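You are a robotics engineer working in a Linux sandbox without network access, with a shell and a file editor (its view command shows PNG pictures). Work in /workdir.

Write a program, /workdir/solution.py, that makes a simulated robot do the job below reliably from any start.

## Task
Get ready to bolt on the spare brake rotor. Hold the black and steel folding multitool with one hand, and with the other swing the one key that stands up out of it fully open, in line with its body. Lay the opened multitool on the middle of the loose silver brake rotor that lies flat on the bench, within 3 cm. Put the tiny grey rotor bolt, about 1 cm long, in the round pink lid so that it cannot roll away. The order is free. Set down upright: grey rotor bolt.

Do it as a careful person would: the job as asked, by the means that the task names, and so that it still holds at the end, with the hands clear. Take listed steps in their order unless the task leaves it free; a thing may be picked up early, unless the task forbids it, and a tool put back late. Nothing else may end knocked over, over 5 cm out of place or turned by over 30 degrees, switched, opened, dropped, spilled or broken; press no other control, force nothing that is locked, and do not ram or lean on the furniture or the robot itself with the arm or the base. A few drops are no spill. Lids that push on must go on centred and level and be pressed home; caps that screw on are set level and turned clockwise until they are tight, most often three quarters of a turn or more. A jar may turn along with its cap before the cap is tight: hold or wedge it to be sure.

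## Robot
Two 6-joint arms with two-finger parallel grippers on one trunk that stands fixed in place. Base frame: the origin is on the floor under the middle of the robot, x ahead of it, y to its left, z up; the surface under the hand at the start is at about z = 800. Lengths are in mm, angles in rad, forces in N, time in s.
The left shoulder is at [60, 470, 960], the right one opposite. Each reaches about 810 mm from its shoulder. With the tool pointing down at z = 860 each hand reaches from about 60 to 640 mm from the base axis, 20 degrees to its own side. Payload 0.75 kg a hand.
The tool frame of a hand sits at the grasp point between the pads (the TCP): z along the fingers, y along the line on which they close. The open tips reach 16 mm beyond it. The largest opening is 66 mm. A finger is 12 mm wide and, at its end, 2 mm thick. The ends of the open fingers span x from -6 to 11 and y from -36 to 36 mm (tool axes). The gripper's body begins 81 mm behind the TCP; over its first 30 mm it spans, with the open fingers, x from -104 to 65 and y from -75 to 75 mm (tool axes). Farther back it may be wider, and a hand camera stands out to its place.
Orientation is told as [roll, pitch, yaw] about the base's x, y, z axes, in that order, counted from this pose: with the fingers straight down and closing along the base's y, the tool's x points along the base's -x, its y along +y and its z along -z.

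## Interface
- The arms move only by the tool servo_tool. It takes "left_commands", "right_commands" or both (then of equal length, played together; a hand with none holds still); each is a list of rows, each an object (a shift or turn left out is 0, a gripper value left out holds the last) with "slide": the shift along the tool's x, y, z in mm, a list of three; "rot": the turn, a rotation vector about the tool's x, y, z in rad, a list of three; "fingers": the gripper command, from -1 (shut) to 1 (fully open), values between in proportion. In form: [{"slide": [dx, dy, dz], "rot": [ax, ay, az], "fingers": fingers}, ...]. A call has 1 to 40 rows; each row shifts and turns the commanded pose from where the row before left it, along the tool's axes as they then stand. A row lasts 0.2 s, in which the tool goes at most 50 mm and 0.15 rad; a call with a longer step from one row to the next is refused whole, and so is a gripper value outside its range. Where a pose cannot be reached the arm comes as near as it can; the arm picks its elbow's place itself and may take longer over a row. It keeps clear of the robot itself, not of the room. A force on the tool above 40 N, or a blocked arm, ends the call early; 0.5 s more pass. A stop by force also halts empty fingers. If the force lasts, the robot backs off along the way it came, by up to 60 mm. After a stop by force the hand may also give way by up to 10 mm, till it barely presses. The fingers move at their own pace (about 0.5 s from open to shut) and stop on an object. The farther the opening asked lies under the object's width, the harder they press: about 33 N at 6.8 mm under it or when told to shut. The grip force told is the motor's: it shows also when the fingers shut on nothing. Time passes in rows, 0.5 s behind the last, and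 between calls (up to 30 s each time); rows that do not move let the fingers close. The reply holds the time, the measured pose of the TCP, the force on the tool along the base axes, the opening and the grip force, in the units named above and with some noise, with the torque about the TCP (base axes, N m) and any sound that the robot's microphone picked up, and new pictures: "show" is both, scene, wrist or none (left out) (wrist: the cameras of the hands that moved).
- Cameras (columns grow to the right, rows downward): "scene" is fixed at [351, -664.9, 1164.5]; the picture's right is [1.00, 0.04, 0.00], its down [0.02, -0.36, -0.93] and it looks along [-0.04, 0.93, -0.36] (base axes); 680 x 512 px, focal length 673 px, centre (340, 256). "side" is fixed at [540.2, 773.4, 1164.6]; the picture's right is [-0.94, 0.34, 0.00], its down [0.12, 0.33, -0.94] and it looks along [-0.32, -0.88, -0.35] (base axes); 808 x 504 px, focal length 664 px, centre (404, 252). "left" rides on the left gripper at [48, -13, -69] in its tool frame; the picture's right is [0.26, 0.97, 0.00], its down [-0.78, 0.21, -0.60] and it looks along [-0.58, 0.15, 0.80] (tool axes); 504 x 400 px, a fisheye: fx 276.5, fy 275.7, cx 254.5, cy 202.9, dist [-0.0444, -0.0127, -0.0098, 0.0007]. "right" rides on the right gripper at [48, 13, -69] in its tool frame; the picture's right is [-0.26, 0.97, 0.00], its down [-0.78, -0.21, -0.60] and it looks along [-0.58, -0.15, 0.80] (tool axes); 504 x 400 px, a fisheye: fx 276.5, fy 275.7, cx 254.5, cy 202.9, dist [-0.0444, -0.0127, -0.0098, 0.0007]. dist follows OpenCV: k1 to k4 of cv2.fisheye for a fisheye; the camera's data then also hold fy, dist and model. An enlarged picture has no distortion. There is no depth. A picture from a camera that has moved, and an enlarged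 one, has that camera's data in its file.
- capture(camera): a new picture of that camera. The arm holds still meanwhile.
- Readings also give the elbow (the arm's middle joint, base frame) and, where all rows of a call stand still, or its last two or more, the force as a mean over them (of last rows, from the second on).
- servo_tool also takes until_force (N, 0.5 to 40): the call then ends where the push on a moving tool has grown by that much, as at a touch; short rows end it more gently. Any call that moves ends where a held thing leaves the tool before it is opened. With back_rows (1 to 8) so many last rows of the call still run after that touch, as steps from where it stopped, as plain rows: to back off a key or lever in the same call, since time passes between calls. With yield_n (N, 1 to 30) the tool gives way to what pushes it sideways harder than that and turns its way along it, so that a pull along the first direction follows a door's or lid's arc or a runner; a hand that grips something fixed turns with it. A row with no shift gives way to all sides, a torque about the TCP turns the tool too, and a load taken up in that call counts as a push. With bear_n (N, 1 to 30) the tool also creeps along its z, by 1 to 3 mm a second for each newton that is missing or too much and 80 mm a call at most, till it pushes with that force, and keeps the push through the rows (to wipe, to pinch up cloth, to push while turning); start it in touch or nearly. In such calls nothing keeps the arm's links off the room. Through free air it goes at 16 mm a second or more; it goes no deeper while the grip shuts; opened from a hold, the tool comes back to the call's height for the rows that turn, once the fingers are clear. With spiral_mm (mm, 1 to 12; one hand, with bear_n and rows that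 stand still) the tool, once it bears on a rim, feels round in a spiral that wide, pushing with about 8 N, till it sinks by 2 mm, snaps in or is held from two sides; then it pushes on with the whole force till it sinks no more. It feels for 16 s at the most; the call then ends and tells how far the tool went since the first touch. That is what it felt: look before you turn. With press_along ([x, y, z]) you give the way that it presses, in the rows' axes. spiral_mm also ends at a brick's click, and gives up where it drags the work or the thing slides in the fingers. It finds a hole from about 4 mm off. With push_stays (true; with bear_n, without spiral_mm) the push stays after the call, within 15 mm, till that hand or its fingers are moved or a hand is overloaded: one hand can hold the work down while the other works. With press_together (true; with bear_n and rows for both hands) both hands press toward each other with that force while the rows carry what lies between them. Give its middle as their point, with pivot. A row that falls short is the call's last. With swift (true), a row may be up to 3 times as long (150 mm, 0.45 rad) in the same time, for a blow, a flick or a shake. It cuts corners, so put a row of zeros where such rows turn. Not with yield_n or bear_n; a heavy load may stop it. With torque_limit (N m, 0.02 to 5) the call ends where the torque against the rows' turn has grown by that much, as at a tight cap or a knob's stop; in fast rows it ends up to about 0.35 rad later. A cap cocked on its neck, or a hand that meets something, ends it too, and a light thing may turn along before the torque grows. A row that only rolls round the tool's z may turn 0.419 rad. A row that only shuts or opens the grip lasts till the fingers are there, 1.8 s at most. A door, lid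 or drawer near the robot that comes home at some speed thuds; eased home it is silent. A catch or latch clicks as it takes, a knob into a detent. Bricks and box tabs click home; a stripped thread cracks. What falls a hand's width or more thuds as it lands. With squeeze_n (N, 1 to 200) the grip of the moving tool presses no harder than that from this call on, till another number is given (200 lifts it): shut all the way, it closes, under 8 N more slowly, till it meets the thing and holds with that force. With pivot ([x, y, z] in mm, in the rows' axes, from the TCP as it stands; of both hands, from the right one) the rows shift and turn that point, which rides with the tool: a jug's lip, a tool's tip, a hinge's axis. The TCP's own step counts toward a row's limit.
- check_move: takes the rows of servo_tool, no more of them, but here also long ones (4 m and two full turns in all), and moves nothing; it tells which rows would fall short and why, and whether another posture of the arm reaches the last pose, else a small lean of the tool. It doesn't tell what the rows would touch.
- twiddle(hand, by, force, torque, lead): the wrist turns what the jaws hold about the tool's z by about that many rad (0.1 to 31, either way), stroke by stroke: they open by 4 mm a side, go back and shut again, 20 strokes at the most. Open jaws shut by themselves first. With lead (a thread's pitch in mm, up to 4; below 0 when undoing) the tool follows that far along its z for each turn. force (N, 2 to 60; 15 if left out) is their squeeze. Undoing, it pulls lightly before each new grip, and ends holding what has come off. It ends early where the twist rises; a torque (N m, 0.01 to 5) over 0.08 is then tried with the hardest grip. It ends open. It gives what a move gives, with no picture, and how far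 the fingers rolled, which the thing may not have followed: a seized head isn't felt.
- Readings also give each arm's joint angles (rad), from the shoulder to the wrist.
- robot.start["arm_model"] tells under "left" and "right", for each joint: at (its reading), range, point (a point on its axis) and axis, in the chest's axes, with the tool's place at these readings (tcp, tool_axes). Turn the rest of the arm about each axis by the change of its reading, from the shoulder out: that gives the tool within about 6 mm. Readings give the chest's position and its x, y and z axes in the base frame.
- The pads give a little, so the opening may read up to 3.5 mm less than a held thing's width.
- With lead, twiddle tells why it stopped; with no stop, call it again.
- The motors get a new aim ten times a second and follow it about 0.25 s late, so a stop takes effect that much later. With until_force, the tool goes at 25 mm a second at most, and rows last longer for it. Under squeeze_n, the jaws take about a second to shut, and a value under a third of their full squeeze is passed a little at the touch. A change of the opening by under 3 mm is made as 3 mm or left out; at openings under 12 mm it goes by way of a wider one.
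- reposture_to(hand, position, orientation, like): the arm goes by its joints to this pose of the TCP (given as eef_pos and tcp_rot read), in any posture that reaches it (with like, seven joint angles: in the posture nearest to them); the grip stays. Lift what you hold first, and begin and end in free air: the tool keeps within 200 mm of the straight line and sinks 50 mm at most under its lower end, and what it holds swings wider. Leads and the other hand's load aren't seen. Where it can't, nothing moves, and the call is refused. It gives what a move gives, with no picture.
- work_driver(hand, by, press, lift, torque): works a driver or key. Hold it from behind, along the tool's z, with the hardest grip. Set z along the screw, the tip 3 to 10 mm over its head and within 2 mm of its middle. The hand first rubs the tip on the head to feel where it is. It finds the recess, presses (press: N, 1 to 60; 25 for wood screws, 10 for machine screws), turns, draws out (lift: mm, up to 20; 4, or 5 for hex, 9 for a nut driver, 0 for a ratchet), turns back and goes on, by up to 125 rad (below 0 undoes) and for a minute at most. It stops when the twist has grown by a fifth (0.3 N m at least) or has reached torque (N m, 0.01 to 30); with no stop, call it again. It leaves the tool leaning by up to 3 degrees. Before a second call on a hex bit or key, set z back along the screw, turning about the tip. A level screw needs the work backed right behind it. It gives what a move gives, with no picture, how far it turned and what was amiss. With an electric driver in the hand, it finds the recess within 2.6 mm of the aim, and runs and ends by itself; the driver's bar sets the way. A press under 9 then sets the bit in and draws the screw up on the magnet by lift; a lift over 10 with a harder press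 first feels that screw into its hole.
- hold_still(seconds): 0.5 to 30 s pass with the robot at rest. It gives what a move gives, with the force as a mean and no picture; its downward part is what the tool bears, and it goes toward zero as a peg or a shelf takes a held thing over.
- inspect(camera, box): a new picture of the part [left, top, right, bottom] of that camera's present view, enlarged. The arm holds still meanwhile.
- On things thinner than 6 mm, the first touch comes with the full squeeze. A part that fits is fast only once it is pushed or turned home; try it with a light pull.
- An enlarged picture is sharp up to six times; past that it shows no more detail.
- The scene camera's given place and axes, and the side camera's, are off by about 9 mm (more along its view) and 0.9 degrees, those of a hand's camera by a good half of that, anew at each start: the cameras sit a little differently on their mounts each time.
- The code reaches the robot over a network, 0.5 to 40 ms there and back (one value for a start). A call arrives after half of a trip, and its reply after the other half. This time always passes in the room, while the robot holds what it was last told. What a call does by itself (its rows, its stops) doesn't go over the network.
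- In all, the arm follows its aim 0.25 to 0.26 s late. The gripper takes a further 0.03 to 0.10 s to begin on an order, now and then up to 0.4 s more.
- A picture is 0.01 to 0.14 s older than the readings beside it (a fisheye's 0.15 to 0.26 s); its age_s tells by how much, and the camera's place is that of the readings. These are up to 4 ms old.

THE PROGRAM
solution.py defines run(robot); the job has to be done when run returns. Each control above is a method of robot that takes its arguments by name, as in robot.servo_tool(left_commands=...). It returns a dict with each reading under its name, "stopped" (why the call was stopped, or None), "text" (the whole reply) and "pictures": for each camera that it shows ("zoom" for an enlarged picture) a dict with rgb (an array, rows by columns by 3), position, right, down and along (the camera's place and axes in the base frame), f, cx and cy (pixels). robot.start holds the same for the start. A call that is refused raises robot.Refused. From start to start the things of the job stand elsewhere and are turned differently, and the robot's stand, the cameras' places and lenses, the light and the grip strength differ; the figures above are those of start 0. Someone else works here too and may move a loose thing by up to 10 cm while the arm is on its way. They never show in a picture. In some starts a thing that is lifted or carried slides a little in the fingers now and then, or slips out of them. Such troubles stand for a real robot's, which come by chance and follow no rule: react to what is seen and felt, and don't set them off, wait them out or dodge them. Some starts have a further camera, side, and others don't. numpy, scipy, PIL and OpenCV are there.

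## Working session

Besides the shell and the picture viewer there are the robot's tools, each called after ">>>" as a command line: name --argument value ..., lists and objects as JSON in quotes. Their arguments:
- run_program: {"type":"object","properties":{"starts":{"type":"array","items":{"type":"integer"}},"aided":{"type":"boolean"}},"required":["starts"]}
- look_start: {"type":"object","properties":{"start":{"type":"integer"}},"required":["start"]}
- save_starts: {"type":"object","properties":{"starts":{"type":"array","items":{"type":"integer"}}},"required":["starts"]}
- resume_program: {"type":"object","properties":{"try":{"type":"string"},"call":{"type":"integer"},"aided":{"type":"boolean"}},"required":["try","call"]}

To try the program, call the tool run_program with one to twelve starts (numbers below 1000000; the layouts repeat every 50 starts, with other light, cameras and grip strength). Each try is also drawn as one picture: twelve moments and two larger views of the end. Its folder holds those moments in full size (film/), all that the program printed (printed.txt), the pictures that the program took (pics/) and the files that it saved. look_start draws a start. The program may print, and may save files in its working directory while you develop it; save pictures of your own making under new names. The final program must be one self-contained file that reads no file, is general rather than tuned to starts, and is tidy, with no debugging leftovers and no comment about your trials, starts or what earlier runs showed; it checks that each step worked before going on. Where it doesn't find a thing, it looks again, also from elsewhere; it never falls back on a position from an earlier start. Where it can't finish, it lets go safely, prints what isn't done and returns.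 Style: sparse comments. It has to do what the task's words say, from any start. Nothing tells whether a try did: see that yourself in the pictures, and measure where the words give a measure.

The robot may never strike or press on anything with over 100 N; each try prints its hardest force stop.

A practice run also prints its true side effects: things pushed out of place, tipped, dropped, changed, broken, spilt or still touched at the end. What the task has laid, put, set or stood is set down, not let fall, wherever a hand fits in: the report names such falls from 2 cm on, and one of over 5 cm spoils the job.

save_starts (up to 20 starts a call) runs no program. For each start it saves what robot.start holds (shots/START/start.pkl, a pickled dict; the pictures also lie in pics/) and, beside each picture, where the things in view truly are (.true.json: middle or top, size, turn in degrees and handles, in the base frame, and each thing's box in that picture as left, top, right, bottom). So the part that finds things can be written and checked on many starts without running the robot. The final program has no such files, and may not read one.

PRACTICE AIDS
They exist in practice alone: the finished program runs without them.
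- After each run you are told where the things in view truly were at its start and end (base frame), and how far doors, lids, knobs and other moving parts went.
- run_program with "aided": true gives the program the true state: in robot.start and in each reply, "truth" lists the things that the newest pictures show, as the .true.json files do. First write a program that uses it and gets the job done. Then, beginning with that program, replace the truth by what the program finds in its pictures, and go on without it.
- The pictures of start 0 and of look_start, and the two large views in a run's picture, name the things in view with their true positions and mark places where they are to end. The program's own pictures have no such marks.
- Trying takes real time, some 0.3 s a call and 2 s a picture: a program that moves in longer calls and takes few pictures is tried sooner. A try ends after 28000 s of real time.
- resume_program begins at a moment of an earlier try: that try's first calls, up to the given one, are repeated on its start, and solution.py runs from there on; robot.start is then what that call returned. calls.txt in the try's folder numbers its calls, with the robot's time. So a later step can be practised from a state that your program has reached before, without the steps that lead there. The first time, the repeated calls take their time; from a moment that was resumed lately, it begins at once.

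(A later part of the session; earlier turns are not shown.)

>>> run_program --starts '[248,249,243,240,235,227,222,219,204,207,200,236]'

```text
start 248: the program ran to its end; ended at 348 s after 226 calls; force stops 0; side effects: none; picture: runs/044_start248/film.png
truly, at the start (base frame, mm): folding multitool middle [470.0, -138.0, 807.0], turned -90.0 degrees; star key middle [478.0, -164.0, 821.0], turned to 70.0 degrees (shut 0.0, open 180.0); slotted brake rotor middle [352.0, 253.0, 801.0], turned 70.0 degrees; spare bolt middle [453.0, -286.0, 805.0], turned -75.0 degrees; pink lid top [340.0, -80.0, 802.0], turned -90.0 degrees; pink tub lid middle [340.0, -80.0, 806.0], turned -90.0 degrees; three millimetre key middle [456.0, -157.0, 807.0], turned to -0.0 degrees (shut 0.0, open 180.0); cross-head key middle [467.0, -156.0, 807.0], turned to -0.0 degrees (shut 0.0, open 180.0); four millimetre key middle [462.0, -123.0, 807.0], turned to -0.0 degrees (shut 0.0, open 180.0); five millimetre key middle [473.0, -125.0, 807.0], turned to -0.0 degrees (shut 0.0, open 180.0); thinnest hex key middle [483.0, -116.0, 807.0], turned to -0.0 degrees (shut 0.0, open 180.0); pink rag middle [624.0, -424.0, 816.0], its own corners [[625.0, -274.0, 803.0], [603.0, -524.0, 803.0], [605.0, -567.0, 806.0], [737.0, -359.0, 808.0]], 38% lying open
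truly, at the end (base frame, mm): folding multitool middle [354.0, 260.0, 809.0], turned -87.0 degrees; star key middle [364.0, 215.0, 809.0], turned to 180.0 degrees (shut 0.0, open 180.0); slotted brake rotor middle [352.0, 253.0, 801.0], turned 70.0 degrees; spare bolt middle [329.0, -97.0, 807.0], turned -47.0 degrees; pink lid top [340.0, -80.0, 802.0], turned -90.0 degrees; four millimetre key middle [345.0, 275.0, 809.0], turned to -0.0 degrees (shut 0.0, open 180.0); thinnest hex key middle [366.0, 283.0, 809.0], turned to -0.0 degrees (shut 0.0, open 180.0); five millimetre key middle [356.0, 273.0, 809.0], turned to -0.0 degrees (shut 0.0, open 180.0); three millimetre key middle [341.0, 241.0, 809.0], turned to -0.0 degrees (shut 0.0, open 180.0); cross-head key middle [352.0, 243.0, 809.0], turned to -0.0 degrees (shut 0.0, open 180.0); pink rag middle [624.0, -424.0, 816.0], its own corners [[625.0, -274.0, 803.0], [603.0, -524.0, 803.0], [605.0, -567.0, 806.0], [737.0, -359.0, 808.0]], 38% lying open; pink tub lid middle [340.0, -80.0, 806.0], turned -90.0 degrees; green star driver middle [380.0, 829.0, 806.0], turned -90.0 degrees
truly, parts that move: star key turns from 0 (shut) to 180 (open) degrees: 70 at the start, 70 to 180 on the way, 180 at the end; three millimetre key turns from 0 (shut) to 180 (open) degrees: -0 at the start, -0 to -0 on the way, -0 at the end; cross-head key turns from 0 (shut) to 180 (open) degrees: -0 at the start, -0 to -0 on the way, -0 at the end; four millimetre key turns from 0 (shut) to 180 (open) degrees: -0 at the start, -0 to -0 on the way, -0 at the end; five millimetre key turns from 0 (shut) to 180 (open) degrees: -0 at the start, -0 to -0 on the way, -0 at the end; thinnest hex key turns from 0 (shut) to 180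 (open) degrees: -0 at the start, -0 to -0 on the way, -0 at the end; pliers handle turns from 0 (shut) to 32 (open) degrees: 0 at the start, 0 to 0 on the way, 0 at the end

start 249: the program ran to its end; ended at 281 s after 188 calls; force stops 0; side effects: none; picture: runs/044_start249/film.png
truly, at the start (base frame, mm): folding multitool middle [438.0, 24.0, 807.0], turned -90.0 degrees; star key middle [446.0, -2.0, 821.0], turned to 70.0 degrees (shut 0.0, open 180.0); slotted brake rotor middle [397.0, 172.0, 801.0], turned -161.0 degrees; spare bolt middle [498.0, -157.0, 805.0], turned -140.0 degrees; pink lid top [321.0, -135.0, 802.0], turned -94.0 degrees; pink tub lid middle [321.0, -135.0, 806.0], turned -94.0 degrees; four millimetre key middle [430.0, 39.0, 807.0], turned to -0.0 degrees (shut 0.0, open 180.0); thinnest hex key middle [452.0, 46.0, 807.0], turned to -0.0 degrees (shut 0.0, open 180.0); five millimetre key middle [441.0, 37.0, 807.0], turned to -0.0 degrees (shut 0.0, open 180.0); three millimetre key middle [425.0, 5.0, 807.0], turned to -0.0 degrees (shut 0.0, open 180.0); cross-head key middle [435.0, 6.0, 807.0], turned to -0.0 degrees (shut 0.0, open 180.0); pink rag middle [624.0, -424.0, 816.0], its own corners [[625.0, -274.0, 803.0], [603.0, -524.0, 803.0], [605.0, -567.0, 806.0], [737.0, -359.0, 808.0]], 38% lying open; combination pliers middle [761.0, -357.0, 805.0], turned -173.0 degrees; pliers handle middle [757.0, -375.0, 805.0], turned to 0.0 degrees (shut 0.0, open 32.0)
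truly, at the end (base frame, mm): folding multitool middle [399.0, 179.0, 809.0], turned -90.0 degrees; star key middle [407.0, 133.0, 809.0], turned to 180.0 degrees (shut 0.0, open 180.0); slotted brake rotor middle [397.0, 172.0, 801.0], turned -161.0 degrees; spare bolt middle [309.0, -150.0, 807.0], turned -154.0 degrees; pink lid top [321.0, -134.0, 802.0], turned -94.0 degrees; four millimetre key middle [391.0, 194.0, 809.0], turned to -0.0 degrees (shut 0.0, open 180.0); thinnest hex key middle [412.0, 201.0, 809.0], turned to -0.0 degrees (shut 0.0, open 180.0); five millimetre key middle [401.0, 192.0, 809.0], turned to -0.0 degrees (shut 0.0, open 180.0); three millimetre key middle [385.0, 160.0, 809.0], turned to -0.0 degrees (shut 0.0, open 180.0); cross-head key middle [396.0, 161.0, 809.0], turned to -0.0 degrees (shut 0.0, open 180.0); pink tub lid middle [321.0, -134.0, 806.0], turned -94.0 degrees; pink rag middle [624.0, -424.0, 816.0], its own corners [[625.0, -274.0, 803.0], [603.0, -524.0, 803.0], [605.0, -567.0, 806.0], [737.0, -359.0, 808.0]], 38% lying open; green star driver middle [380.0, 829.0, 806.0], turned -90.0 degrees
truly, parts that move: star key turns from 0 (shut) to 180 (open) degrees: 70 at the start, 70 to 180 on the way, 180 at the end; four millimetre key turns from 0 (shut) to 180 (open) degrees: -0 at the start, -0 to -0 on the way, -0 at the end; thinnest hex key turns from 0 (shut) to 180 (open) degrees: -0 at the start, -0 to -0 on the way, -0 at the end; five millimetre key turns from 0 (shut) to 180 (open) degrees: -0 at the start, -0 to -0 on the way, -0 at the end; three millimetre key turns from 0 (shut) to 180 (open) degrees: -0 at the start, -0 to -0 on the way, -0 at the end; cross-head key turns from 0 (shut)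 to 180 (open) degrees: -0 at the start, -0 to -0 on the way, -0 at the end; pliers handle turns from 0 (shut) to 32 (open) degrees: 0 at the start, 0 to 0 on the way, 0 at the end

start 243: the program ran to its end; ended at 463 s after 314 calls; force stops 0; side effects: none; picture: runs/044_start243/film.png
truly, at the start (base frame, mm): folding multitool middle [558.0, 34.0, 807.0], turned -90.0 degrees; star key middle [566.0, 8.0, 821.0], turned to 70.0 degrees (shut 0.0, open 180.0); slotted brake rotor middle [362.0, 120.0, 801.0], turned -19.0 degrees; spare bolt middle [536.0, -183.0, 805.0], turned -51.0 degrees; pink lid top [367.0, -212.0, 802.0], turned -84.0 degrees; pink tub lid middle [367.0, -212.0, 806.0], turned -84.0 degrees; green star driver middle [430.0, 779.0, 806.0], turned -90.0 degrees; tyre lever middle [549.0, 853.0, 803.0], turned -86.0 degrees; three millimetre key middle [545.0, 15.0, 807.0], turned to -0.0 degrees (shut 0.0, open 180.0); cross-head key middle [555.0, 16.0, 807.0], turned to -0.0 degrees (shut 0.0, open 180.0); tyre lever middle [586.0, 852.0, 803.0], turned -94.0 degrees; four millimetre key middle [550.0, 49.0, 807.0], turned to -0.0 degrees (shut 0.0, open 180.0); five millimetre key middle [561.0, 46.0, 807.0], turned to -0.0 degrees (shut 0.0, open 180.0); thinnest hex key middle [572.0, 55.0, 807.0], turned to -0.0 degrees (shut 0.0, open 180.0); right rim feeler middle [530.0, 1044.0, 922.0], slid to 0.0 (shut 0.0, open 12.0)
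truly, at the end (base frame, mm): folding multitool middle [365.0, 125.0, 809.0], turned -99.0 degrees; star key middle [366.0, 79.0, 809.0], turned to 180.0 degrees (shut 0.0, open 180.0); slotted brake rotor middle [362.0, 120.0, 801.0], turned -19.0 degrees; spare bolt middle [349.0, -226.0, 807.0], turned 48.0 degrees; pink lid top [369.0, -212.0, 802.0], turned -84.0 degrees; pink tub lid middle [369.0, -212.0, 806.0], turned -84.0 degrees; four millimetre key middle [359.0, 142.0, 809.0], turned to -0.0 degrees (shut 0.0, open 180.0); thinnest hex key middle [382.0, 144.0, 809.0], turned to -0.0 degrees (shut 0.0, open 180.0); five millimetre key middle [369.0, 137.0, 809.0], turned to -0.0 degrees (shut 0.0, open 180.0); three millimetre key middle [348.0, 108.0, 809.0], turned to -0.0 degrees (shut 0.0, open 180.0); cross-head key middle [359.0, 108.0, 809.0], turned to -0.0 degrees (shut 0.0, open 180.0); green star driver middle [430.0, 779.0, 806.0], turned -90.0 degrees; pink rag middle [674.0, -474.0, 816.0], its own corners [[675.0, -324.0, 803.0], [653.0, -574.0, 803.0], [655.0, -617.0, 806.0], [787.0, -409.0, 808.0]], 38% lying open
truly, parts that move: star key turns from 0 (shut) to 180 (open) degrees: 70 at the start, 70 to 180 on the way, 180 at the end; three millimetre key turns from 0 (shut) to 180 (open) degrees: -0 at the start, -0 to -0 on the way, -0 at the end; cross-head key turns from 0 (shut) to 180 (open) degrees: -0 at the start, -0 to -0 on the way, -0 at the end; four millimetre key turns from 0 (shut) to 180 (open) degrees: -0 at the start, -0 to -0 on the way, -0 at the end; five millimetre key turns from 0 (shut) to 180 (open) degrees: -0 at the start, -0 to -0 on the way, -0 at the end; thinnest hex key turns from 0 (shut) to 180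 (open) degrees: -0 at the start, -0 to -0 on the way, -0 at the end; right rim feeler slides from 0 (shut) to 12 (open) mm: 0 at the start, 0 to 0 on the way, 0 at the end; pliers handle turns from 0 (shut) to 32 (open) degrees: 0 at the start, 0 to 0 on the way, 0 at the end

start 240: the program ran to its end; ended at 762 s after 512 calls; force stops 21, the hardest at 40 N; side effects: none; picture: runs/044_start240/film.png
truly, at the start (base frame, mm): folding multitool middle [572.0, 18.0, 807.0], turned -90.0 degrees; star key middle [580.0, -8.0, 821.0], turned to 70.0 degrees (shut 0.0, open 180.0); slotted brake rotor middle [407.0, 257.0, 801.0], turned 130.0 degrees; spare bolt middle [597.0, -89.0, 805.0], turned 166.0 degrees; pink lid top [405.0, -30.0, 802.0], turned 7.0 degrees; pink tub lid middle [405.0, -30.0, 806.0], turned 7.0 degrees; four millimetre key middle [564.0, 33.0, 807.0], turned to -0.0 degrees (shut 0.0, open 180.0); five millimetre key middle [575.0, 30.0, 807.0], turned to -0.0 degrees (shut 0.0, open 180.0); three millimetre key middle [558.0, -1.0, 807.0], turned to -0.0 degrees (shut 0.0, open 180.0); thinnest hex key middle [586.0, 39.0, 807.0], turned to -0.0 degrees (shut 0.0, open 180.0); cross-head key middle [569.0, 0.0, 807.0], turned to -0.0 degrees (shut 0.0, open 180.0)
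truly, at the end (base frame, mm): folding multitool middle [526.0, -12.0, 807.0], turned -89.0 degrees; star key middle [534.0, -51.0, 819.0], turned to 125.4 degrees (shut 0.0, open 180.0); slotted brake rotor middle [407.0, 257.0, 801.0], turned 130.0 degrees; spare bolt middle [378.0, -54.0, 807.0], turned 170.0 degrees; pink lid top [390.0, -38.0, 802.0], turned 8.0 degrees; pink tub lid middle [390.0, -38.0, 806.0], turned 8.0 degrees; pink rag middle [674.0, -424.0, 816.0], its own corners [[675.0, -274.0, 803.0], [653.0, -524.0, 803.0], [655.0, -567.0, 806.0], [787.0, -359.0, 808.0]], 38% lying open; green star driver middle [430.0, 829.0, 806.0], turned -90.0 degrees
truly, parts that move: star key turns from 0 (shut) to 180 (open) degrees: 70 at the start, 70 to 125.4 on the way, 125.4 at the end; four millimetre key turns from 0 (shut) to 180 (open) degrees: -0 at the start, -0 to -0 on the way, -0 at the end; five millimetre key turns from 0 (shut) to 180 (open) degrees: -0 at the start, -0 to -0 on the way, -0 at the end; three millimetre key turns from 0 (shut) to 180 (open) degrees: -0 at the start, -0 to -0 on the way, -0 at the end; thinnest hex key turns from 0 (shut) to 180 (open) degrees: -0 at the start, -0 to -0 on the way, -0 at the end; cross-head key turns from 0 (shut) to 180 (open) degrees: -0 at the start, -0 to -0 on the way, -0 at the end; pliers handle turns from 0 (shut) to 32 (open) degrees: 0 at the start, 0 to 0 on the way, 0 at the end
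Not done: the opened multitool on the rotor, because the left arm stopped in row 3 (left hand): the force on the tool passed its limit at 40 N (the readings are from after the stop); the commanded pose is now the measured one.

start 235: the program ran to its end; ended at 350 s after 226 calls; force stops 0; side effects: none; picture: runs/044_start235/film.png
truly, at the start (base frame, mm): folding multitool middle [510.0, 168.0, 807.0], turned -90.0 degrees; star key middle [518.0, 142.0, 821.0], turned to 70.0 degrees (shut 0.0, open 180.0); slotted brake rotor middle [349.0, 277.0, 801.0], turned 84.0 degrees; spare bolt middle [462.0, -259.0, 805.0], turned 96.0 degrees; pink lid top [352.0, 78.0, 802.0], turned 91.0 degrees; pink tub lid middle [352.0, 78.0, 806.0], turned 91.0 degrees; four millimetre key middle [502.0, 183.0, 807.0], turned to -0.0 degrees (shut 0.0, open 180.0); thinnest hex key middle [523.0, 190.0, 807.0], turned to -0.0 degrees (shut 0.0, open 180.0); five millimetre key middle [513.0, 181.0, 807.0], turned to -0.0 degrees (shut 0.0, open 180.0); three millimetre key middle [497.0, 149.0, 807.0], turned to -0.0 degrees (shut 0.0, open 180.0); cross-head key middle [507.0, 150.0, 807.0], turned to -0.0 degrees (shut 0.0, open 180.0)
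truly, at the end (base frame, mm): folding multitool middle [352.0, 286.0, 809.0], turned -94.0 degrees; star key middle [356.0, 239.0, 809.0], turned to 180.0 degrees (shut 0.0, open 180.0); slotted brake rotor middle [349.0, 277.0, 801.0], turned 84.0 degrees; spare bolt middle [332.0, 41.0, 807.0], turned 160.0 degrees; pink lid top [352.0, 78.0, 802.0], turned 91.0 degrees; four millimetre key middle [345.0, 302.0, 809.0], turned to -0.0 degrees (shut 0.0, open 180.0); five millimetre key middle [355.0, 298.0, 809.0], turned to -0.0 degrees (shut 0.0, open 180.0); thinnest hex key middle [367.0, 306.0, 809.0], turned to -0.0 degrees (shut 0.0, open 180.0); three millimetre key middle [337.0, 267.0, 809.0], turned to -0.0 degrees (shut 0.0, open 180.0); cross-head key middle [348.0, 268.0, 809.0], turned to -0.0 degrees (shut 0.0, open 180.0); pink tub lid middle [352.0, 78.0, 806.0], turned 91.0 degrees; grey shop towel middle [429.0, -750.0, 806.0], its own corners [[288.0, -599.0, 805.0], [302.0, -896.0, 803.0], [557.0, -900.0, 807.0], [568.0, -603.0, 803.0]], 89% lying open; pink rag middle [674.0, -374.0, 816.0], its own corners [[675.0, -223.0, 803.0], [653.0, -474.0, 803.0], [656.0, -517.0, 806.0], [787.0, -308.0, 808.0]], 38% lying open
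truly, parts that move: star key turns from 0 (shut) to 180 (open) degrees: 70 at the start, 70 to 180 on the way, 180 at the end; four millimetre key turns from 0 (shut) to 180 (open) degrees: -0 at the start, -0 to -0 on the way, -0 at the end; thinnest hex key turns from 0 (shut) to 180 (open) degrees: -0 at the start, -0 to -0 on the way, -0 at the end; five millimetre key turns from 0 (shut) to 180 (open) degrees: -0 at the start, -0 to -0 on the way, -0 at the end; three millimetre key turns from 0 (shut) to 180 (open) degrees: -0 at the start, -0 to -0 on the way, -0 at the end; cross-head key turns from 0 (shut) to 180 (open) degrees: -0 at the start, -0 to -0 on the way, -0 at the end

start 227: the program ran to its end; ended at 339 s after 227 calls; force stops 0; side effects: none; picture: runs/044_start227/film.png
truly, at the start (base frame, mm): folding multitool middle [522.0, -90.0, 807.0], turned -90.0 degrees; star key middle [530.0, -116.0, 821.0], turned to 70.0 degrees (shut 0.0, open 180.0); slotted brake rotor middle [369.0, 195.0, 801.0], turned 176.0 degrees; spare bolt middle [377.0, -306.0, 805.0], turned -149.0 degrees; pink lid top [337.0, -45.0, 802.0], turned -85.0 degrees; pink tub lid middle [337.0, -45.0, 806.0], turned -85.0 degrees; three millimetre key middle [508.0, -109.0, 807.0], turned to -0.0 degrees (shut 0.0, open 180.0); cross-head key middle [519.0, -108.0, 807.0], turned to -0.0 degrees (shut 0.0, open 180.0); four millimetre key middle [514.0, -75.0, 807.0], turned to -0.0 degrees (shut 0.0, open 180.0); five millimetre key middle [525.0, -78.0, 807.0], turned to -0.0 degrees (shut 0.0, open 180.0); thinnest hex key middle [535.0, -69.0, 807.0], turned to -0.0 degrees (shut 0.0, open 180.0)
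truly, at the end (base frame, mm): folding multitool middle [371.0, 203.0, 809.0], turned -90.0 degrees; star key middle [379.0, 157.0, 809.0], turned to 180.0 degrees (shut 0.0, open 180.0); slotted brake rotor middle [369.0, 195.0, 801.0], turned 176.0 degrees; spare bolt middle [324.0, -63.0, 807.0], turned -116.0 degrees; pink lid top [337.0, -45.0, 802.0], turned -85.0 degrees; four millimetre key middle [363.0, 219.0, 809.0], turned to -0.0 degrees (shut 0.0, open 180.0); thinnest hex key middle [384.0, 225.0, 809.0], turned to -0.0 degrees (shut 0.0, open 180.0); five millimetre key middle [373.0, 216.0, 809.0], turned to -0.0 degrees (shut 0.0, open 180.0); three millimetre key middle [357.0, 184.0, 809.0], turned to -0.0 degrees (shut 0.0, open 180.0); cross-head key middle [368.0, 186.0, 809.0], turned to -0.0 degrees (shut 0.0, open 180.0); pink rag middle [624.0, -424.0, 816.0], its own corners [[625.0, -274.0, 803.0], [603.0, -524.0, 803.0], [605.0, -567.0, 806.0], [737.0, -359.0, 808.0]], 38% lying open; pink tub lid middle [337.0, -45.0, 806.0], turned -85.0 degrees; green star driver middle [380.0, 829.0, 806.0], turned -90.0 degrees
truly, parts that move: star key turns from 0 (shut) to 180 (open) degrees: 70 at the start, 70 to 180 on the way, 180 at the end; three millimetre key turns from 0 (shut) to 180 (open) degrees: -0 at the start, -0 to -0 on the way, -0 at the end; cross-head key turns from 0 (shut) to 180 (open) degrees: -0 at the start, -0 to -0 on the way, -0 at the end; four millimetre key turns from 0 (shut) to 180 (open) degrees: -0 at the start, -0 to -0 on the way, -0 at the end; five millimetre key turns from 0 (shut) to 180 (open) degrees: -0 at the start, -0 to -0 on the way, -0 at the end; thinnest hex key turns from 0 (shut) to 180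 (open) degrees: -0 at the start, -0 to -0 on the way, -0 at the end; pliers handle turns from 0 (shut) to 32 (open) degrees: 0 at the start, 0 to 0 on the way, 0 at the end

start 222: the program ran to its end; ended at 318 s after 216 calls; force stops 0; side effects: none; picture: runs/044_start222/film.png
truly, at the start (base frame, mm): folding multitool middle [522.0, -26.0, 807.0], turned -90.0 degrees; star key middle [530.0, -52.0, 821.0], turned to 70.0 degrees (shut 0.0, open 180.0); slotted brake rotor middle [313.0, 167.0, 801.0], turned 151.0 degrees; spare bolt middle [480.0, -241.0, 805.0], turned 86.0 degrees; pink lid top [344.0, -189.0, 802.0], turned 76.0 degrees; pink tub lid middle [344.0, -189.0, 806.0], turned 76.0 degrees; three millimetre key middle [508.0, -45.0, 807.0], turned to -0.0 degrees (shut 0.0, open 180.0); cross-head key middle [519.0, -44.0, 807.0], turned to -0.0 degrees (shut 0.0, open 180.0); four millimetre key middle [514.0, -11.0, 807.0], turned to -0.0 degrees (shut 0.0, open 180.0); five millimetre key middle [525.0, -14.0, 807.0], turned to -0.0 degrees (shut 0.0, open 180.0); thinnest hex key middle [535.0, -5.0, 807.0], turned to -0.0 degrees (shut 0.0, open 180.0); pink rag middle [624.0, -474.0, 816.0], its own corners [[625.0, -324.0, 803.0], [603.0, -574.0, 803.0], [605.0, -617.0, 806.0], [737.0, -409.0, 808.0]], 38% lying open; combination pliers middle [761.0, -407.0, 805.0], turned -173.0 degrees; pliers handle middle [757.0, -425.0, 805.0], turned to 0.0 degrees (shut 0.0, open 32.0); cable adjuster middle [819.0, -251.0, 804.0], turned 132.0 degrees
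truly, at the end (base frame, mm): folding multitool middle [318.0, 173.0, 809.0], turned -111.0 degrees; star key middle [309.0, 128.0, 809.0], turned to 180.0 degrees (shut 0.0, open 180.0); slotted brake rotor middle [313.0, 167.0, 801.0], turned 151.0 degrees; spare bolt middle [331.0, -207.0, 807.0], turned 175.0 degrees; pink lid top [345.0, -188.0, 802.0], turned 76.0 degrees; four millimetre key middle [316.0, 191.0, 809.0], turned to -0.0 degrees (shut 0.0, open 180.0); thinnest hex key middle [339.0, 189.0, 809.0], turned to -0.0 degrees (shut 0.0, open 180.0); five millimetre key middle [325.0, 184.0, 809.0], turned to -0.0 degrees (shut 0.0, open 180.0); pink tub lid middle [345.0, -188.0, 806.0], turned 76.0 degrees; three millimetre key middle [299.0, 160.0, 809.0], turned to -0.0 degrees (shut 0.0, open 180.0); cross-head key middle [309.0, 158.0, 809.0], turned to -0.0 degrees (shut 0.0, open 180.0); green star driver middle [380.0, 779.0, 806.0], turned -90.0 degrees; pink rag middle [624.0, -474.0, 816.0], its own corners [[625.0, -324.0, 803.0], [603.0, -574.0, 803.0], [605.0, -617.0, 806.0], [737.0, -409.0, 808.0]], 38% lying open
truly, parts that move: star key turns from 0 (shut) to 180 (open) degrees: 70 at the start, 70 to 180 on the way, 180 at the end; three millimetre key turns from 0 (shut) to 180 (open) degrees: -0 at the start, -0 to -0 on the way, -0 at the end; cross-head key turns from 0 (shut) to 180 (open) degrees: -0 at the start, -0 to -0 on the way, -0 at the end; four millimetre key turns from 0 (shut) to 180 (open) degrees: -0 at the start, -0 to -0 on the way, -0 at the end; five millimetre key turns from 0 (shut) to 180 (open) degrees: -0 at the start, -0 to -0 on the way, -0 at the end; thinnest hex key turns from 0 (shut) to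 180 (open) degrees: -0 at the start, -0 to -0 on the way, -0 at the end; pliers handle turns from 0 (shut) to 32 (open) degrees: 0 at the start, 0 to 0 on the way, 0 at the end

start 219: the program ran to its end; ended at 341 s after 230 calls; force stops 1, the hardest at 40 N; side effects: none; picture: runs/044_start219/film.png
truly, at the start (base frame, mm): folding multitool middle [490.0, 63.0, 807.0], turned -90.0 degrees; star key middle [498.0, 37.0, 821.0], turned to 70.0 degrees (shut 0.0, open 180.0); slotted brake rotor middle [361.0, 245.0, 801.0], turned 34.0 degrees; spare bolt middle [529.0, -224.0, 805.0], turned 37.0 degrees; pink lid top [340.0, -206.0, 802.0], turned -53.0 degrees; four millimetre key middle [482.0, 78.0, 807.0], turned to -0.0 degrees (shut 0.0, open 180.0); five millimetre key middle [493.0, 76.0, 807.0], turned to -0.0 degrees (shut 0.0, open 180.0); thinnest hex key middle [504.0, 85.0, 807.0], turned to -0.0 degrees (shut 0.0, open 180.0); three millimetre key middle [477.0, 44.0, 807.0], turned to -0.0 degrees (shut 0.0, open 180.0); cross-head key middle [487.0, 45.0, 807.0], turned to -0.0 degrees (shut 0.0, open 180.0); pink tub lid middle [340.0, -206.0, 806.0], turned -53.0 degrees
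truly, at the end (base frame, mm): folding multitool middle [363.0, 251.0, 809.0], turned -96.0 degrees; star key middle [367.0, 205.0, 809.0], turned to 180.0 degrees (shut 0.0, open 180.0); slotted brake rotor middle [361.0, 245.0, 801.0], turned 35.0 degrees; spare bolt middle [325.0, -221.0, 807.0], turned 8.0 degrees; pink lid top [340.0, -206.0, 802.0], turned -53.0 degrees; four millimetre key middle [357.0, 267.0, 809.0], turned to -0.0 degrees (shut 0.0, open 180.0); five millimetre key middle [367.0, 264.0, 809.0], turned to -0.0 degrees (shut 0.0, open 180.0); thinnest hex key middle [379.0, 272.0, 809.0], turned to -0.0 degrees (shut 0.0, open 180.0); three millimetre key middle [348.0, 234.0, 809.0], turned to -0.0 degrees (shut 0.0, open 180.0); cross-head key middle [359.0, 234.0, 809.0], turned to -0.0 degrees (shut 0.0, open 180.0); pink tub lid middle [340.0, -206.0, 806.0], turned -53.0 degrees; pink rag middle [624.0, -424.0, 816.0], its own corners [[625.0, -274.0, 803.0], [603.0, -524.0, 803.0], [605.0, -567.0, 806.0], [737.0, -359.0, 808.0]], 38% lying open; green star driver middle [380.0, 829.0, 806.0], turned -90.0 degrees; grey shop towel middle [379.0, -800.0, 806.0], its own corners [[238.0, -649.0, 805.0], [252.0, -946.0, 803.0], [507.0, -951.0, 807.0], [518.0, -653.0, 803.0]], 89% lying open
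truly, parts that move: star key turns from 0 (shut) to 180 (open) degrees: 70 at the start, 70 to 180 on the way, 180 at the end; four millimetre key turns from 0 (shut) to 180 (open) degrees: -0 at the start, -0 to -0 on the way, -0 at the end; five millimetre key turns from 0 (shut) to 180 (open) degrees: -0 at the start, -0 to -0 on the way, -0 at the end; thinnest hex key turns from 0 (shut) to 180 (open) degrees: -0 at the start, -0 to -0 on the way, -0 at the end; three millimetre key turns from 0 (shut) to 180 (open) degrees: -0 at the start, -0 to -0 on the way, -0 at the end; cross-head key turns from 0 (shut) to 180 (open) degrees: -0 at the start, -0 to -0 on the way, -0 at the end

start 204: the program ran to its end; ended at 363 s after 235 calls; force stops 0; side effects: none; picture: runs/044_start204/film.png
truly, at the start (base frame, mm): folding multitool middle [501.0, 53.0, 807.0], turned -90.0 degrees; star key middle [509.0, 27.0, 821.0], turned to 70.0 degrees (shut 0.0, open 180.0); slotted brake rotor middle [389.0, 299.0, 801.0], turned 148.0 degrees; spare bolt middle [507.0, -63.0, 805.0], turned -177.0 degrees; pink lid top [301.0, -39.0, 802.0], turned 178.0 degrees; pink tub lid middle [301.0, -39.0, 806.0], turned 178.0 degrees; four millimetre key middle [493.0, 68.0, 807.0], turned to -0.0 degrees (shut 0.0, open 180.0); five millimetre key middle [504.0, 65.0, 807.0], turned to -0.0 degrees (shut 0.0, open 180.0); three millimetre key middle [488.0, 34.0, 807.0], turned to -0.0 degrees (shut 0.0, open 180.0); thinnest hex key middle [515.0, 75.0, 807.0], turned to -0.0 degrees (shut 0.0, open 180.0); cross-head key middle [498.0, 35.0, 807.0], turned to -0.0 degrees (shut 0.0, open 180.0)
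truly, at the end (base frame, mm): folding multitool middle [390.0, 307.0, 809.0], turned -88.0 degrees; star key middle [400.0, 262.0, 809.0], turned to 180.0 degrees (shut 0.0, open 180.0); slotted brake rotor middle [389.0, 299.0, 801.0], turned 148.0 degrees; spare bolt middle [295.0, -60.0, 807.0], turned 153.0 degrees; pink lid top [301.0, -39.0, 802.0], turned 178.0 degrees; four millimetre key middle [382.0, 322.0, 809.0], turned to -0.0 degrees (shut 0.0, open 180.0); five millimetre key middle [393.0, 320.0, 809.0], turned to -0.0 degrees (shut 0.0, open 180.0); thinnest hex key middle [403.0, 329.0, 809.0], turned to -0.0 degrees (shut 0.0, open 180.0); three millimetre key middle [378.0, 287.0, 809.0], turned to -0.0 degrees (shut 0.0, open 180.0); cross-head key middle [388.0, 290.0, 809.0], turned to -0.0 degrees (shut 0.0, open 180.0); pink rag middle [624.0, -424.0, 816.0], its own corners [[625.0, -274.0, 803.0], [603.0, -524.0, 803.0], [605.0, -567.0, 806.0], [737.0, -359.0, 808.0]], 38% lying open; pink tub lid middle [301.0, -39.0, 806.0], turned 178.0 degrees; green star driver middle [380.0, 829.0, 806.0], turned -90.0 degrees
truly, parts that move: star key turns from 0 (shut) to 180 (open) degrees: 70 at the start, 70 to 180 on the way, 180 at the end; four millimetre key turns from 0 (shut) to 180 (open) degrees: -0 at the start, -0 to -0 on the way, -0 at the end; five millimetre key turns from 0 (shut) to 180 (open) degrees: -0 at the start, -0 to -0 on the way, -0 at the end; three millimetre key turns from 0 (shut) to 180 (open) degrees: -0 at the start, -0 to -0 on the way, -0 at the end; thinnest hex key turns from 0 (shut) to 180 (open) degrees: -0 at the start, -0 to -0 on the way, -0 at the end; cross-head key turns from 0 (shut) to 180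 (open) degrees: -0 at the start, -0 to -0 on the way, -0 at the end; pliers handle turns from 0 (shut) to 32 (open) degrees: 0 at the start, 0 to 0 on the way, 0 at the end

start 207: the program ran to its end; ended at 425 s after 290 calls; force stops 0; side effects: none; picture: runs/044_start207/film.png
truly, at the start (base frame, mm): folding multitool middle [435.0, -182.0, 807.0], turned -90.0 degrees; star key middle [443.0, -208.0, 821.0], turned to 70.0 degrees (shut 0.0, open 180.0); slotted brake rotor middle [375.0, 214.0, 801.0], turned 65.0 degrees; spare bolt middle [537.0, -181.0, 805.0], turned -167.0 degrees; pink lid top [315.0, -9.0, 802.0], turned 170.0 degrees; pink tub lid middle [315.0, -9.0, 806.0], turned 170.0 degrees; three millimetre key middle [422.0, -201.0, 807.0], turned to -0.0 degrees (shut 0.0, open 180.0); cross-head key middle [432.0, -200.0, 807.0], turned to -0.0 degrees (shut 0.0, open 180.0); four millimetre key middle [427.0, -167.0, 807.0], turned to -0.0 degrees (shut 0.0, open 180.0); five millimetre key middle [438.0, -169.0, 807.0], turned to -0.0 degrees (shut 0.0, open 180.0); thinnest hex key middle [448.0, -160.0, 807.0], turned to -0.0 degrees (shut 0.0, open 180.0); pink rag middle [624.0, -474.0, 816.0], its own corners [[625.0, -323.0, 803.0], [603.0, -574.0, 803.0], [606.0, -617.0, 806.0], [737.0, -408.0, 808.0]], 38% lying open; combination pliers middle [761.0, -407.0, 805.0], turned -173.0 degrees; pliers handle middle [758.0, -425.0, 805.0], turned to 0.0 degrees (shut 0.0, open 32.0); chalk stub middle [683.0, -605.0, 805.0], turned -78.0 degrees
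truly, at the end (base frame, mm): folding multitool middle [377.0, 221.0, 809.0], turned -86.0 degrees; star key middle [388.0, 176.0, 809.0], turned to 180.0 degrees (shut 0.0, open 180.0); slotted brake rotor middle [375.0, 214.0, 801.0], turned 66.0 degrees; spare bolt middle [306.0, -27.0, 807.0], turned -129.0 degrees; pink lid top [315.0, -9.0, 802.0], turned 170.0 degrees; four millimetre key middle [368.0, 236.0, 809.0], turned to -0.0 degrees (shut 0.0, open 180.0); thinnest hex key middle [389.0, 244.0, 809.0], turned to -0.0 degrees (shut 0.0, open 180.0); five millimetre key middle [379.0, 234.0, 809.0], turned to -0.0 degrees (shut 0.0, open 180.0); three millimetre key middle [365.0, 201.0, 809.0], turned to -0.0 degrees (shut 0.0, open 180.0); cross-head key middle [376.0, 204.0, 809.0], turned to -0.0 degrees (shut 0.0, open 180.0); green star driver middle [380.0, 779.0, 806.0], turned -90.0 degrees; pink rag middle [624.0, -474.0, 816.0], its own corners [[625.0, -323.0, 803.0], [603.0, -574.0, 803.0], [606.0, -617.0, 806.0], [737.0, -408.0, 808.0]], 38% lying open
truly, parts that move: star key turns from 0 (shut) to 180 (open) degrees: 70 at the start, 69.3 to 180 on the way, 180 at the end; three millimetre key turns from 0 (shut) to 180 (open) degrees: -0 at the start, -0 to -0 on the way, -0 at the end; cross-head key turns from 0 (shut) to 180 (open) degrees: -0 at the start, -0 to -0 on the way, -0 at the end; four millimetre key turns from 0 (shut) to 180 (open) degrees: -0 at the start, -0 to -0 on the way, -0 at the end; five millimetre key turns from 0 (shut) to 180 (open) degrees: -0 at the start, -0 to -0 on the way, -0 at the end; thinnest hex key turns from 0 (shut) to 180 (open) degrees: -0 at the start, -0 to -0 on the way, -0 at the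 end; pliers handle turns from 0 (shut) to 32 (open) degrees: 0 at the start, 0 to 0 on the way, 0 at the end

start 200: the program ran to its end; ended at 603 s after 398 calls; force stops 0; side effects: none; picture: runs/044_start200/film.png
truly, at the start (base frame, mm): folding multitool middle [504.0, -90.0, 807.0], turned -90.0 degrees; star key middle [512.0, -116.0, 821.0], turned to 70.0 degrees (shut 0.0, open 180.0); slotted brake rotor middle [397.0, 266.0, 801.0], turned 16.0 degrees; spare bolt middle [350.0, -213.0, 805.0], turned -108.0 degrees; pink lid top [330.0, -19.0, 802.0], turned -109.0 degrees; pink tub lid middle [330.0, -19.0, 806.0], turned -109.0 degrees; four millimetre key middle [496.0, -75.0, 807.0], turned to -0.0 degrees (shut 0.0, open 180.0); thinnest hex key middle [517.0, -68.0, 807.0], turned to -0.0 degrees (shut 0.0, open 180.0); five millimetre key middle [507.0, -78.0, 807.0], turned to -0.0 degrees (shut 0.0, open 180.0); three millimetre key middle [490.0, -109.0, 807.0], turned to -0.0 degrees (shut 0.0, open 180.0); cross-head key middle [501.0, -108.0, 807.0], turned to -0.0 degrees (shut 0.0, open 180.0); pink rag middle [624.0, -424.0, 816.0], its own corners [[625.0, -274.0, 803.0], [603.0, -524.0, 803.0], [605.0, -567.0, 806.0], [737.0, -359.0, 808.0]], 38% lying open; combination pliers middle [761.0, -357.0, 805.0], turned -173.0 degrees; pliers handle middle [757.0, -375.0, 805.0], turned to 0.0 degrees (shut 0.0, open 32.0); chalk stub middle [683.0, -555.0, 805.0], turned -78.0 degrees
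truly, at the end (base frame, mm): folding multitool middle [398.0, 275.0, 809.0], turned -90.0 degrees; star key middle [407.0, 229.0, 809.0], turned to 180.0 degrees (shut 0.0, open 180.0); slotted brake rotor middle [397.0, 266.0, 801.0], turned 16.0 degrees; spare bolt middle [323.0, -30.0, 807.0], turned -15.0 degrees; pink lid top [330.0, -18.0, 802.0], turned -109.0 degrees; four millimetre key middle [390.0, 290.0, 809.0], turned to -0.0 degrees (shut 0.0, open 180.0); five millimetre key middle [401.0, 288.0, 809.0], turned to -0.0 degrees (shut 0.0, open 180.0); thinnest hex key middle [412.0, 297.0, 809.0], turned to -0.0 degrees (shut 0.0, open 180.0); three millimetre key middle [385.0, 256.0, 809.0], turned to -0.0 degrees (shut 0.0, open 180.0); cross-head key middle [396.0, 257.0, 809.0], turned to -0.0 degrees (shut 0.0, open 180.0); pink rag middle [624.0, -424.0, 816.0], its own corners [[625.0, -274.0, 803.0], [603.0, -524.0, 803.0], [605.0, -567.0, 806.0], [737.0, -359.0, 808.0]], 38% lying open; green star driver middle [380.0, 829.0, 806.0], turned -90.0 degrees; grey shop towel middle [379.0, -800.0, 806.0], its own corners [[238.0, -649.0, 805.0], [252.0, -946.0, 803.0], [507.0, -951.0, 807.0], [518.0, -653.0, 803.0]], 89% lying open
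truly, parts that move: star key turns from 0 (shut) to 180 (open) degrees: 70 at the start, 70 to 180 on the way, 180 at the end; four millimetre key turns from 0 (shut) to 180 (open) degrees: -0 at the start, -0 to -0 on the way, -0 at the end; thinnest hex key turns from 0 (shut) to 180 (open) degrees: -0 at the start, -0 to -0 on the way, -0 at the end; five millimetre key turns from 0 (shut) to 180 (open) degrees: -0 at the start, -0 to -0 on the way, -0 at the end; three millimetre key turns from 0 (shut) to 180 (open) degrees: -0 at the start, -0 to -0 on the way, -0 at the end; cross-head key turns from 0 (shut) to 180 (open) degrees: -0 at the start, -0 to -0 on the way, -0 at the end; pliers handle turns from 0 (shut) to 32 (open) degrees: 0 at the start, 0 to 0 on the way, 0 at the end; inner race turns from 0 (shut) to 360 (open) degrees: 0 at the start, 0 to 0 on the way, 0 at the end

start 236: the program ran to its end; ended at 394 s after 259 calls; force stops 0; side effects: none; picture: runs/044_start236/film.png
truly, at the start (base frame, mm): folding multitool middle [532.0, -66.0, 807.0], turned -90.0 degrees; star key middle [540.0, -92.0, 821.0], turned to 70.0 degrees (shut 0.0, open 180.0); slotted brake rotor middle [377.0, 248.0, 801.0], turned -177.0 degrees; spare bolt middle [417.0, -168.0, 805.0], turned 163.0 degrees; pink lid top [323.0, 18.0, 802.0], turned 70.0 degrees; pink tub lid middle [323.0, 18.0, 806.0], turned 70.0 degrees; three millimetre key middle [518.0, -85.0, 807.0], turned to -0.0 degrees (shut 0.0, open 180.0); cross-head key middle [529.0, -84.0, 807.0], turned to -0.0 degrees (shut 0.0, open 180.0); four millimetre key middle [524.0, -51.0, 807.0], turned to -0.0 degrees (shut 0.0, open 180.0); five millimetre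 key middle [535.0, -54.0, 807.0], turned to -0.0 degrees (shut 0.0, open 180.0); thinnest hex key middle [545.0, -45.0, 807.0], turned to -0.0 degrees (shut 0.0, open 180.0)
truly, at the end (base frame, mm): folding multitool middle [380.0, 257.0, 809.0], turned -95.0 degrees; star key middle [384.0, 211.0, 809.0], turned to 180.0 degrees (shut 0.0, open 180.0); slotted brake rotor middle [377.0, 248.0, 801.0], turned -177.0 degrees; spare bolt middle [316.0, 4.0, 807.0], turned 151.0 degrees; pink lid top [323.0, 19.0, 802.0], turned 70.0 degrees; four millimetre key middle [373.0, 273.0, 809.0], turned to -0.0 degrees (shut 0.0, open 180.0); five millimetre key middle [384.0, 270.0, 809.0], turned to -0.0 degrees (shut 0.0, open 180.0); thinnest hex key middle [395.0, 278.0, 809.0], turned to -0.0 degrees (shut 0.0, open 180.0); three millimetre key middle [365.0, 239.0, 809.0], turned to -0.0 degrees (shut 0.0, open 180.0); cross-head key middle [376.0, 240.0, 809.0], turned to -0.0 degrees (shut 0.0, open 180.0); pink rag middle [624.0, -374.0, 816.0], its own corners [[625.0, -224.0, 803.0], [603.0, -474.0, 803.0], [605.0, -517.0, 806.0], [737.0, -309.0, 808.0]], 38% lying open; grey shop towel middle [379.0, -750.0, 806.0], its own corners [[238.0, -599.0, 805.0], [252.0, -896.0, 803.0], [507.0, -901.0, 807.0], [518.0, -603.0, 803.0]], 89% lying open; pink tub lid middle [323.0, 19.0, 806.0], turned 70.0 degrees
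truly, parts that move: star key turns from 0 (shut) to 180 (open) degrees: 70 at the start, 70 to 180 on the way, 180 at the end; three millimetre key turns from 0 (shut) to 180 (open) degrees: -0 at the start, -0 to -0 on the way, -0 at the end; cross-head key turns from 0 (shut) to 180 (open) degrees: -0 at the start, -0 to -0 on the way, -0 at the end; four millimetre key turns from 0 (shut) to 180 (open) degrees: -0 at the start, -0 to -0 on the way, -0 at the end; five millimetre key turns from 0 (shut) to 180 (open) degrees: -0 at the start, -0 to -0 on the way, -0 at the end; thinnest hex key turns from 0 (shut) to 180 (open) degrees: -0 at the start, -0 to -0 on the way, -0 at the end; pliers handle turns from 0 (shut) to 32 (open) degrees: 0 at the start, 0 to 0 on the way, 0 at the end
```

```bash
cd /workdir; for d in runs/044_start*; do n=$(grep -c reposture $d/calls.txt); if [ $n -gt 4 ]; then echo "$d: $(grep reposture $d/calls.txt | awk '{printf "%s ", $1}')"; fi; done; awk 'NF>4' runs/044_start240/calls.txt | cut -c1-100 | head -8; awk 'NF>4' runs/044_start219/calls.txt | cut -c1-140; awk '$1>130 && $1<235 {printf "%s:%s(%d) ", $1, substr($4,1,1), $2}' runs/044_start240/calls.txt
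```

```text
runs/044_start200: 1 2 31 33 265 269 396 398 
runs/044_start207: 1 2 30 32 125 127 288 290 
runs/044_start219: 1 2 206 210 228 230 
runs/044_start222: 1 2 30 32 214 216 
runs/044_start236: 1 2 30 32 257 259 
runs/044_start240: 1 2 165 169 183 188 229 233 248 251 254 257 295 298 301 304 321 324 328 331 347 350 354 357 393 396 438 441 445 449 491 494 497 500 510 512 
131:s(204) 132:i(204) 133:s(207) 134:i(207) 135:s(209) 136:s(211) 137:s(212) 138:s(217) 139:s(219) 140:i(219) 141:i(220) 142:i(220) 143:s(222) 144:i(222) 145:s(225) 146:s(227) 147:s(229) 148:s(230) 149:s(232) 150:s(233) 151:s(235) 152:s(236) 153:s(238) 154:s(239) 155:s(241) 156:s(242) 157:s(244) 158:i(244) 159:i(244) 160:i(245) 161:i(245) 162:s(248) 163:s(249) 164:s(254) 165:r(255) 166:s(256) 167:s(259) 168:s(264) 169:r(265) 170:s(270) 171:i(270) 172:i(271) 173:s(273) 174:s(275) 175:i(275) 176:i(275) 177:i(276) 178:s(282) 179:i(282) 180:i(282) 181:s(283) 182:s(285) 183:r(285) 184:s(287) 185:s(293) 186:s(294) 187:s(295) 188:r(296) 189:s(301) 190:s(302) 191:i(302) 192:i(302) 193:s(307) 194:s(309) 195:i(309) 196:i(309) 197:i(310) 198:s(316) 199:i(316) 200:i(316) 201:s(319) 202:s(321) 203:i(321) 204:s(323) 205:s(325) 206:s(326) 207:s(327) 208:s(328) 209:s(329) 210:s(330) 211:s(331) 212:s(332) 213:s(334) 214:s(335) 215:s(336) 216:s(337) 217:c(337) 218:s(340) 219:s(341) 220:s(342) 221:s(343) 222:s(344) 223:s(346) 224:s(347) 225:s(348) 226:s(349) 227:s(351) 228:s(352) 229:r(353) 230:s(354) 231:s(356) 232:s(362) 233:r(362) 234:s(368) 
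```

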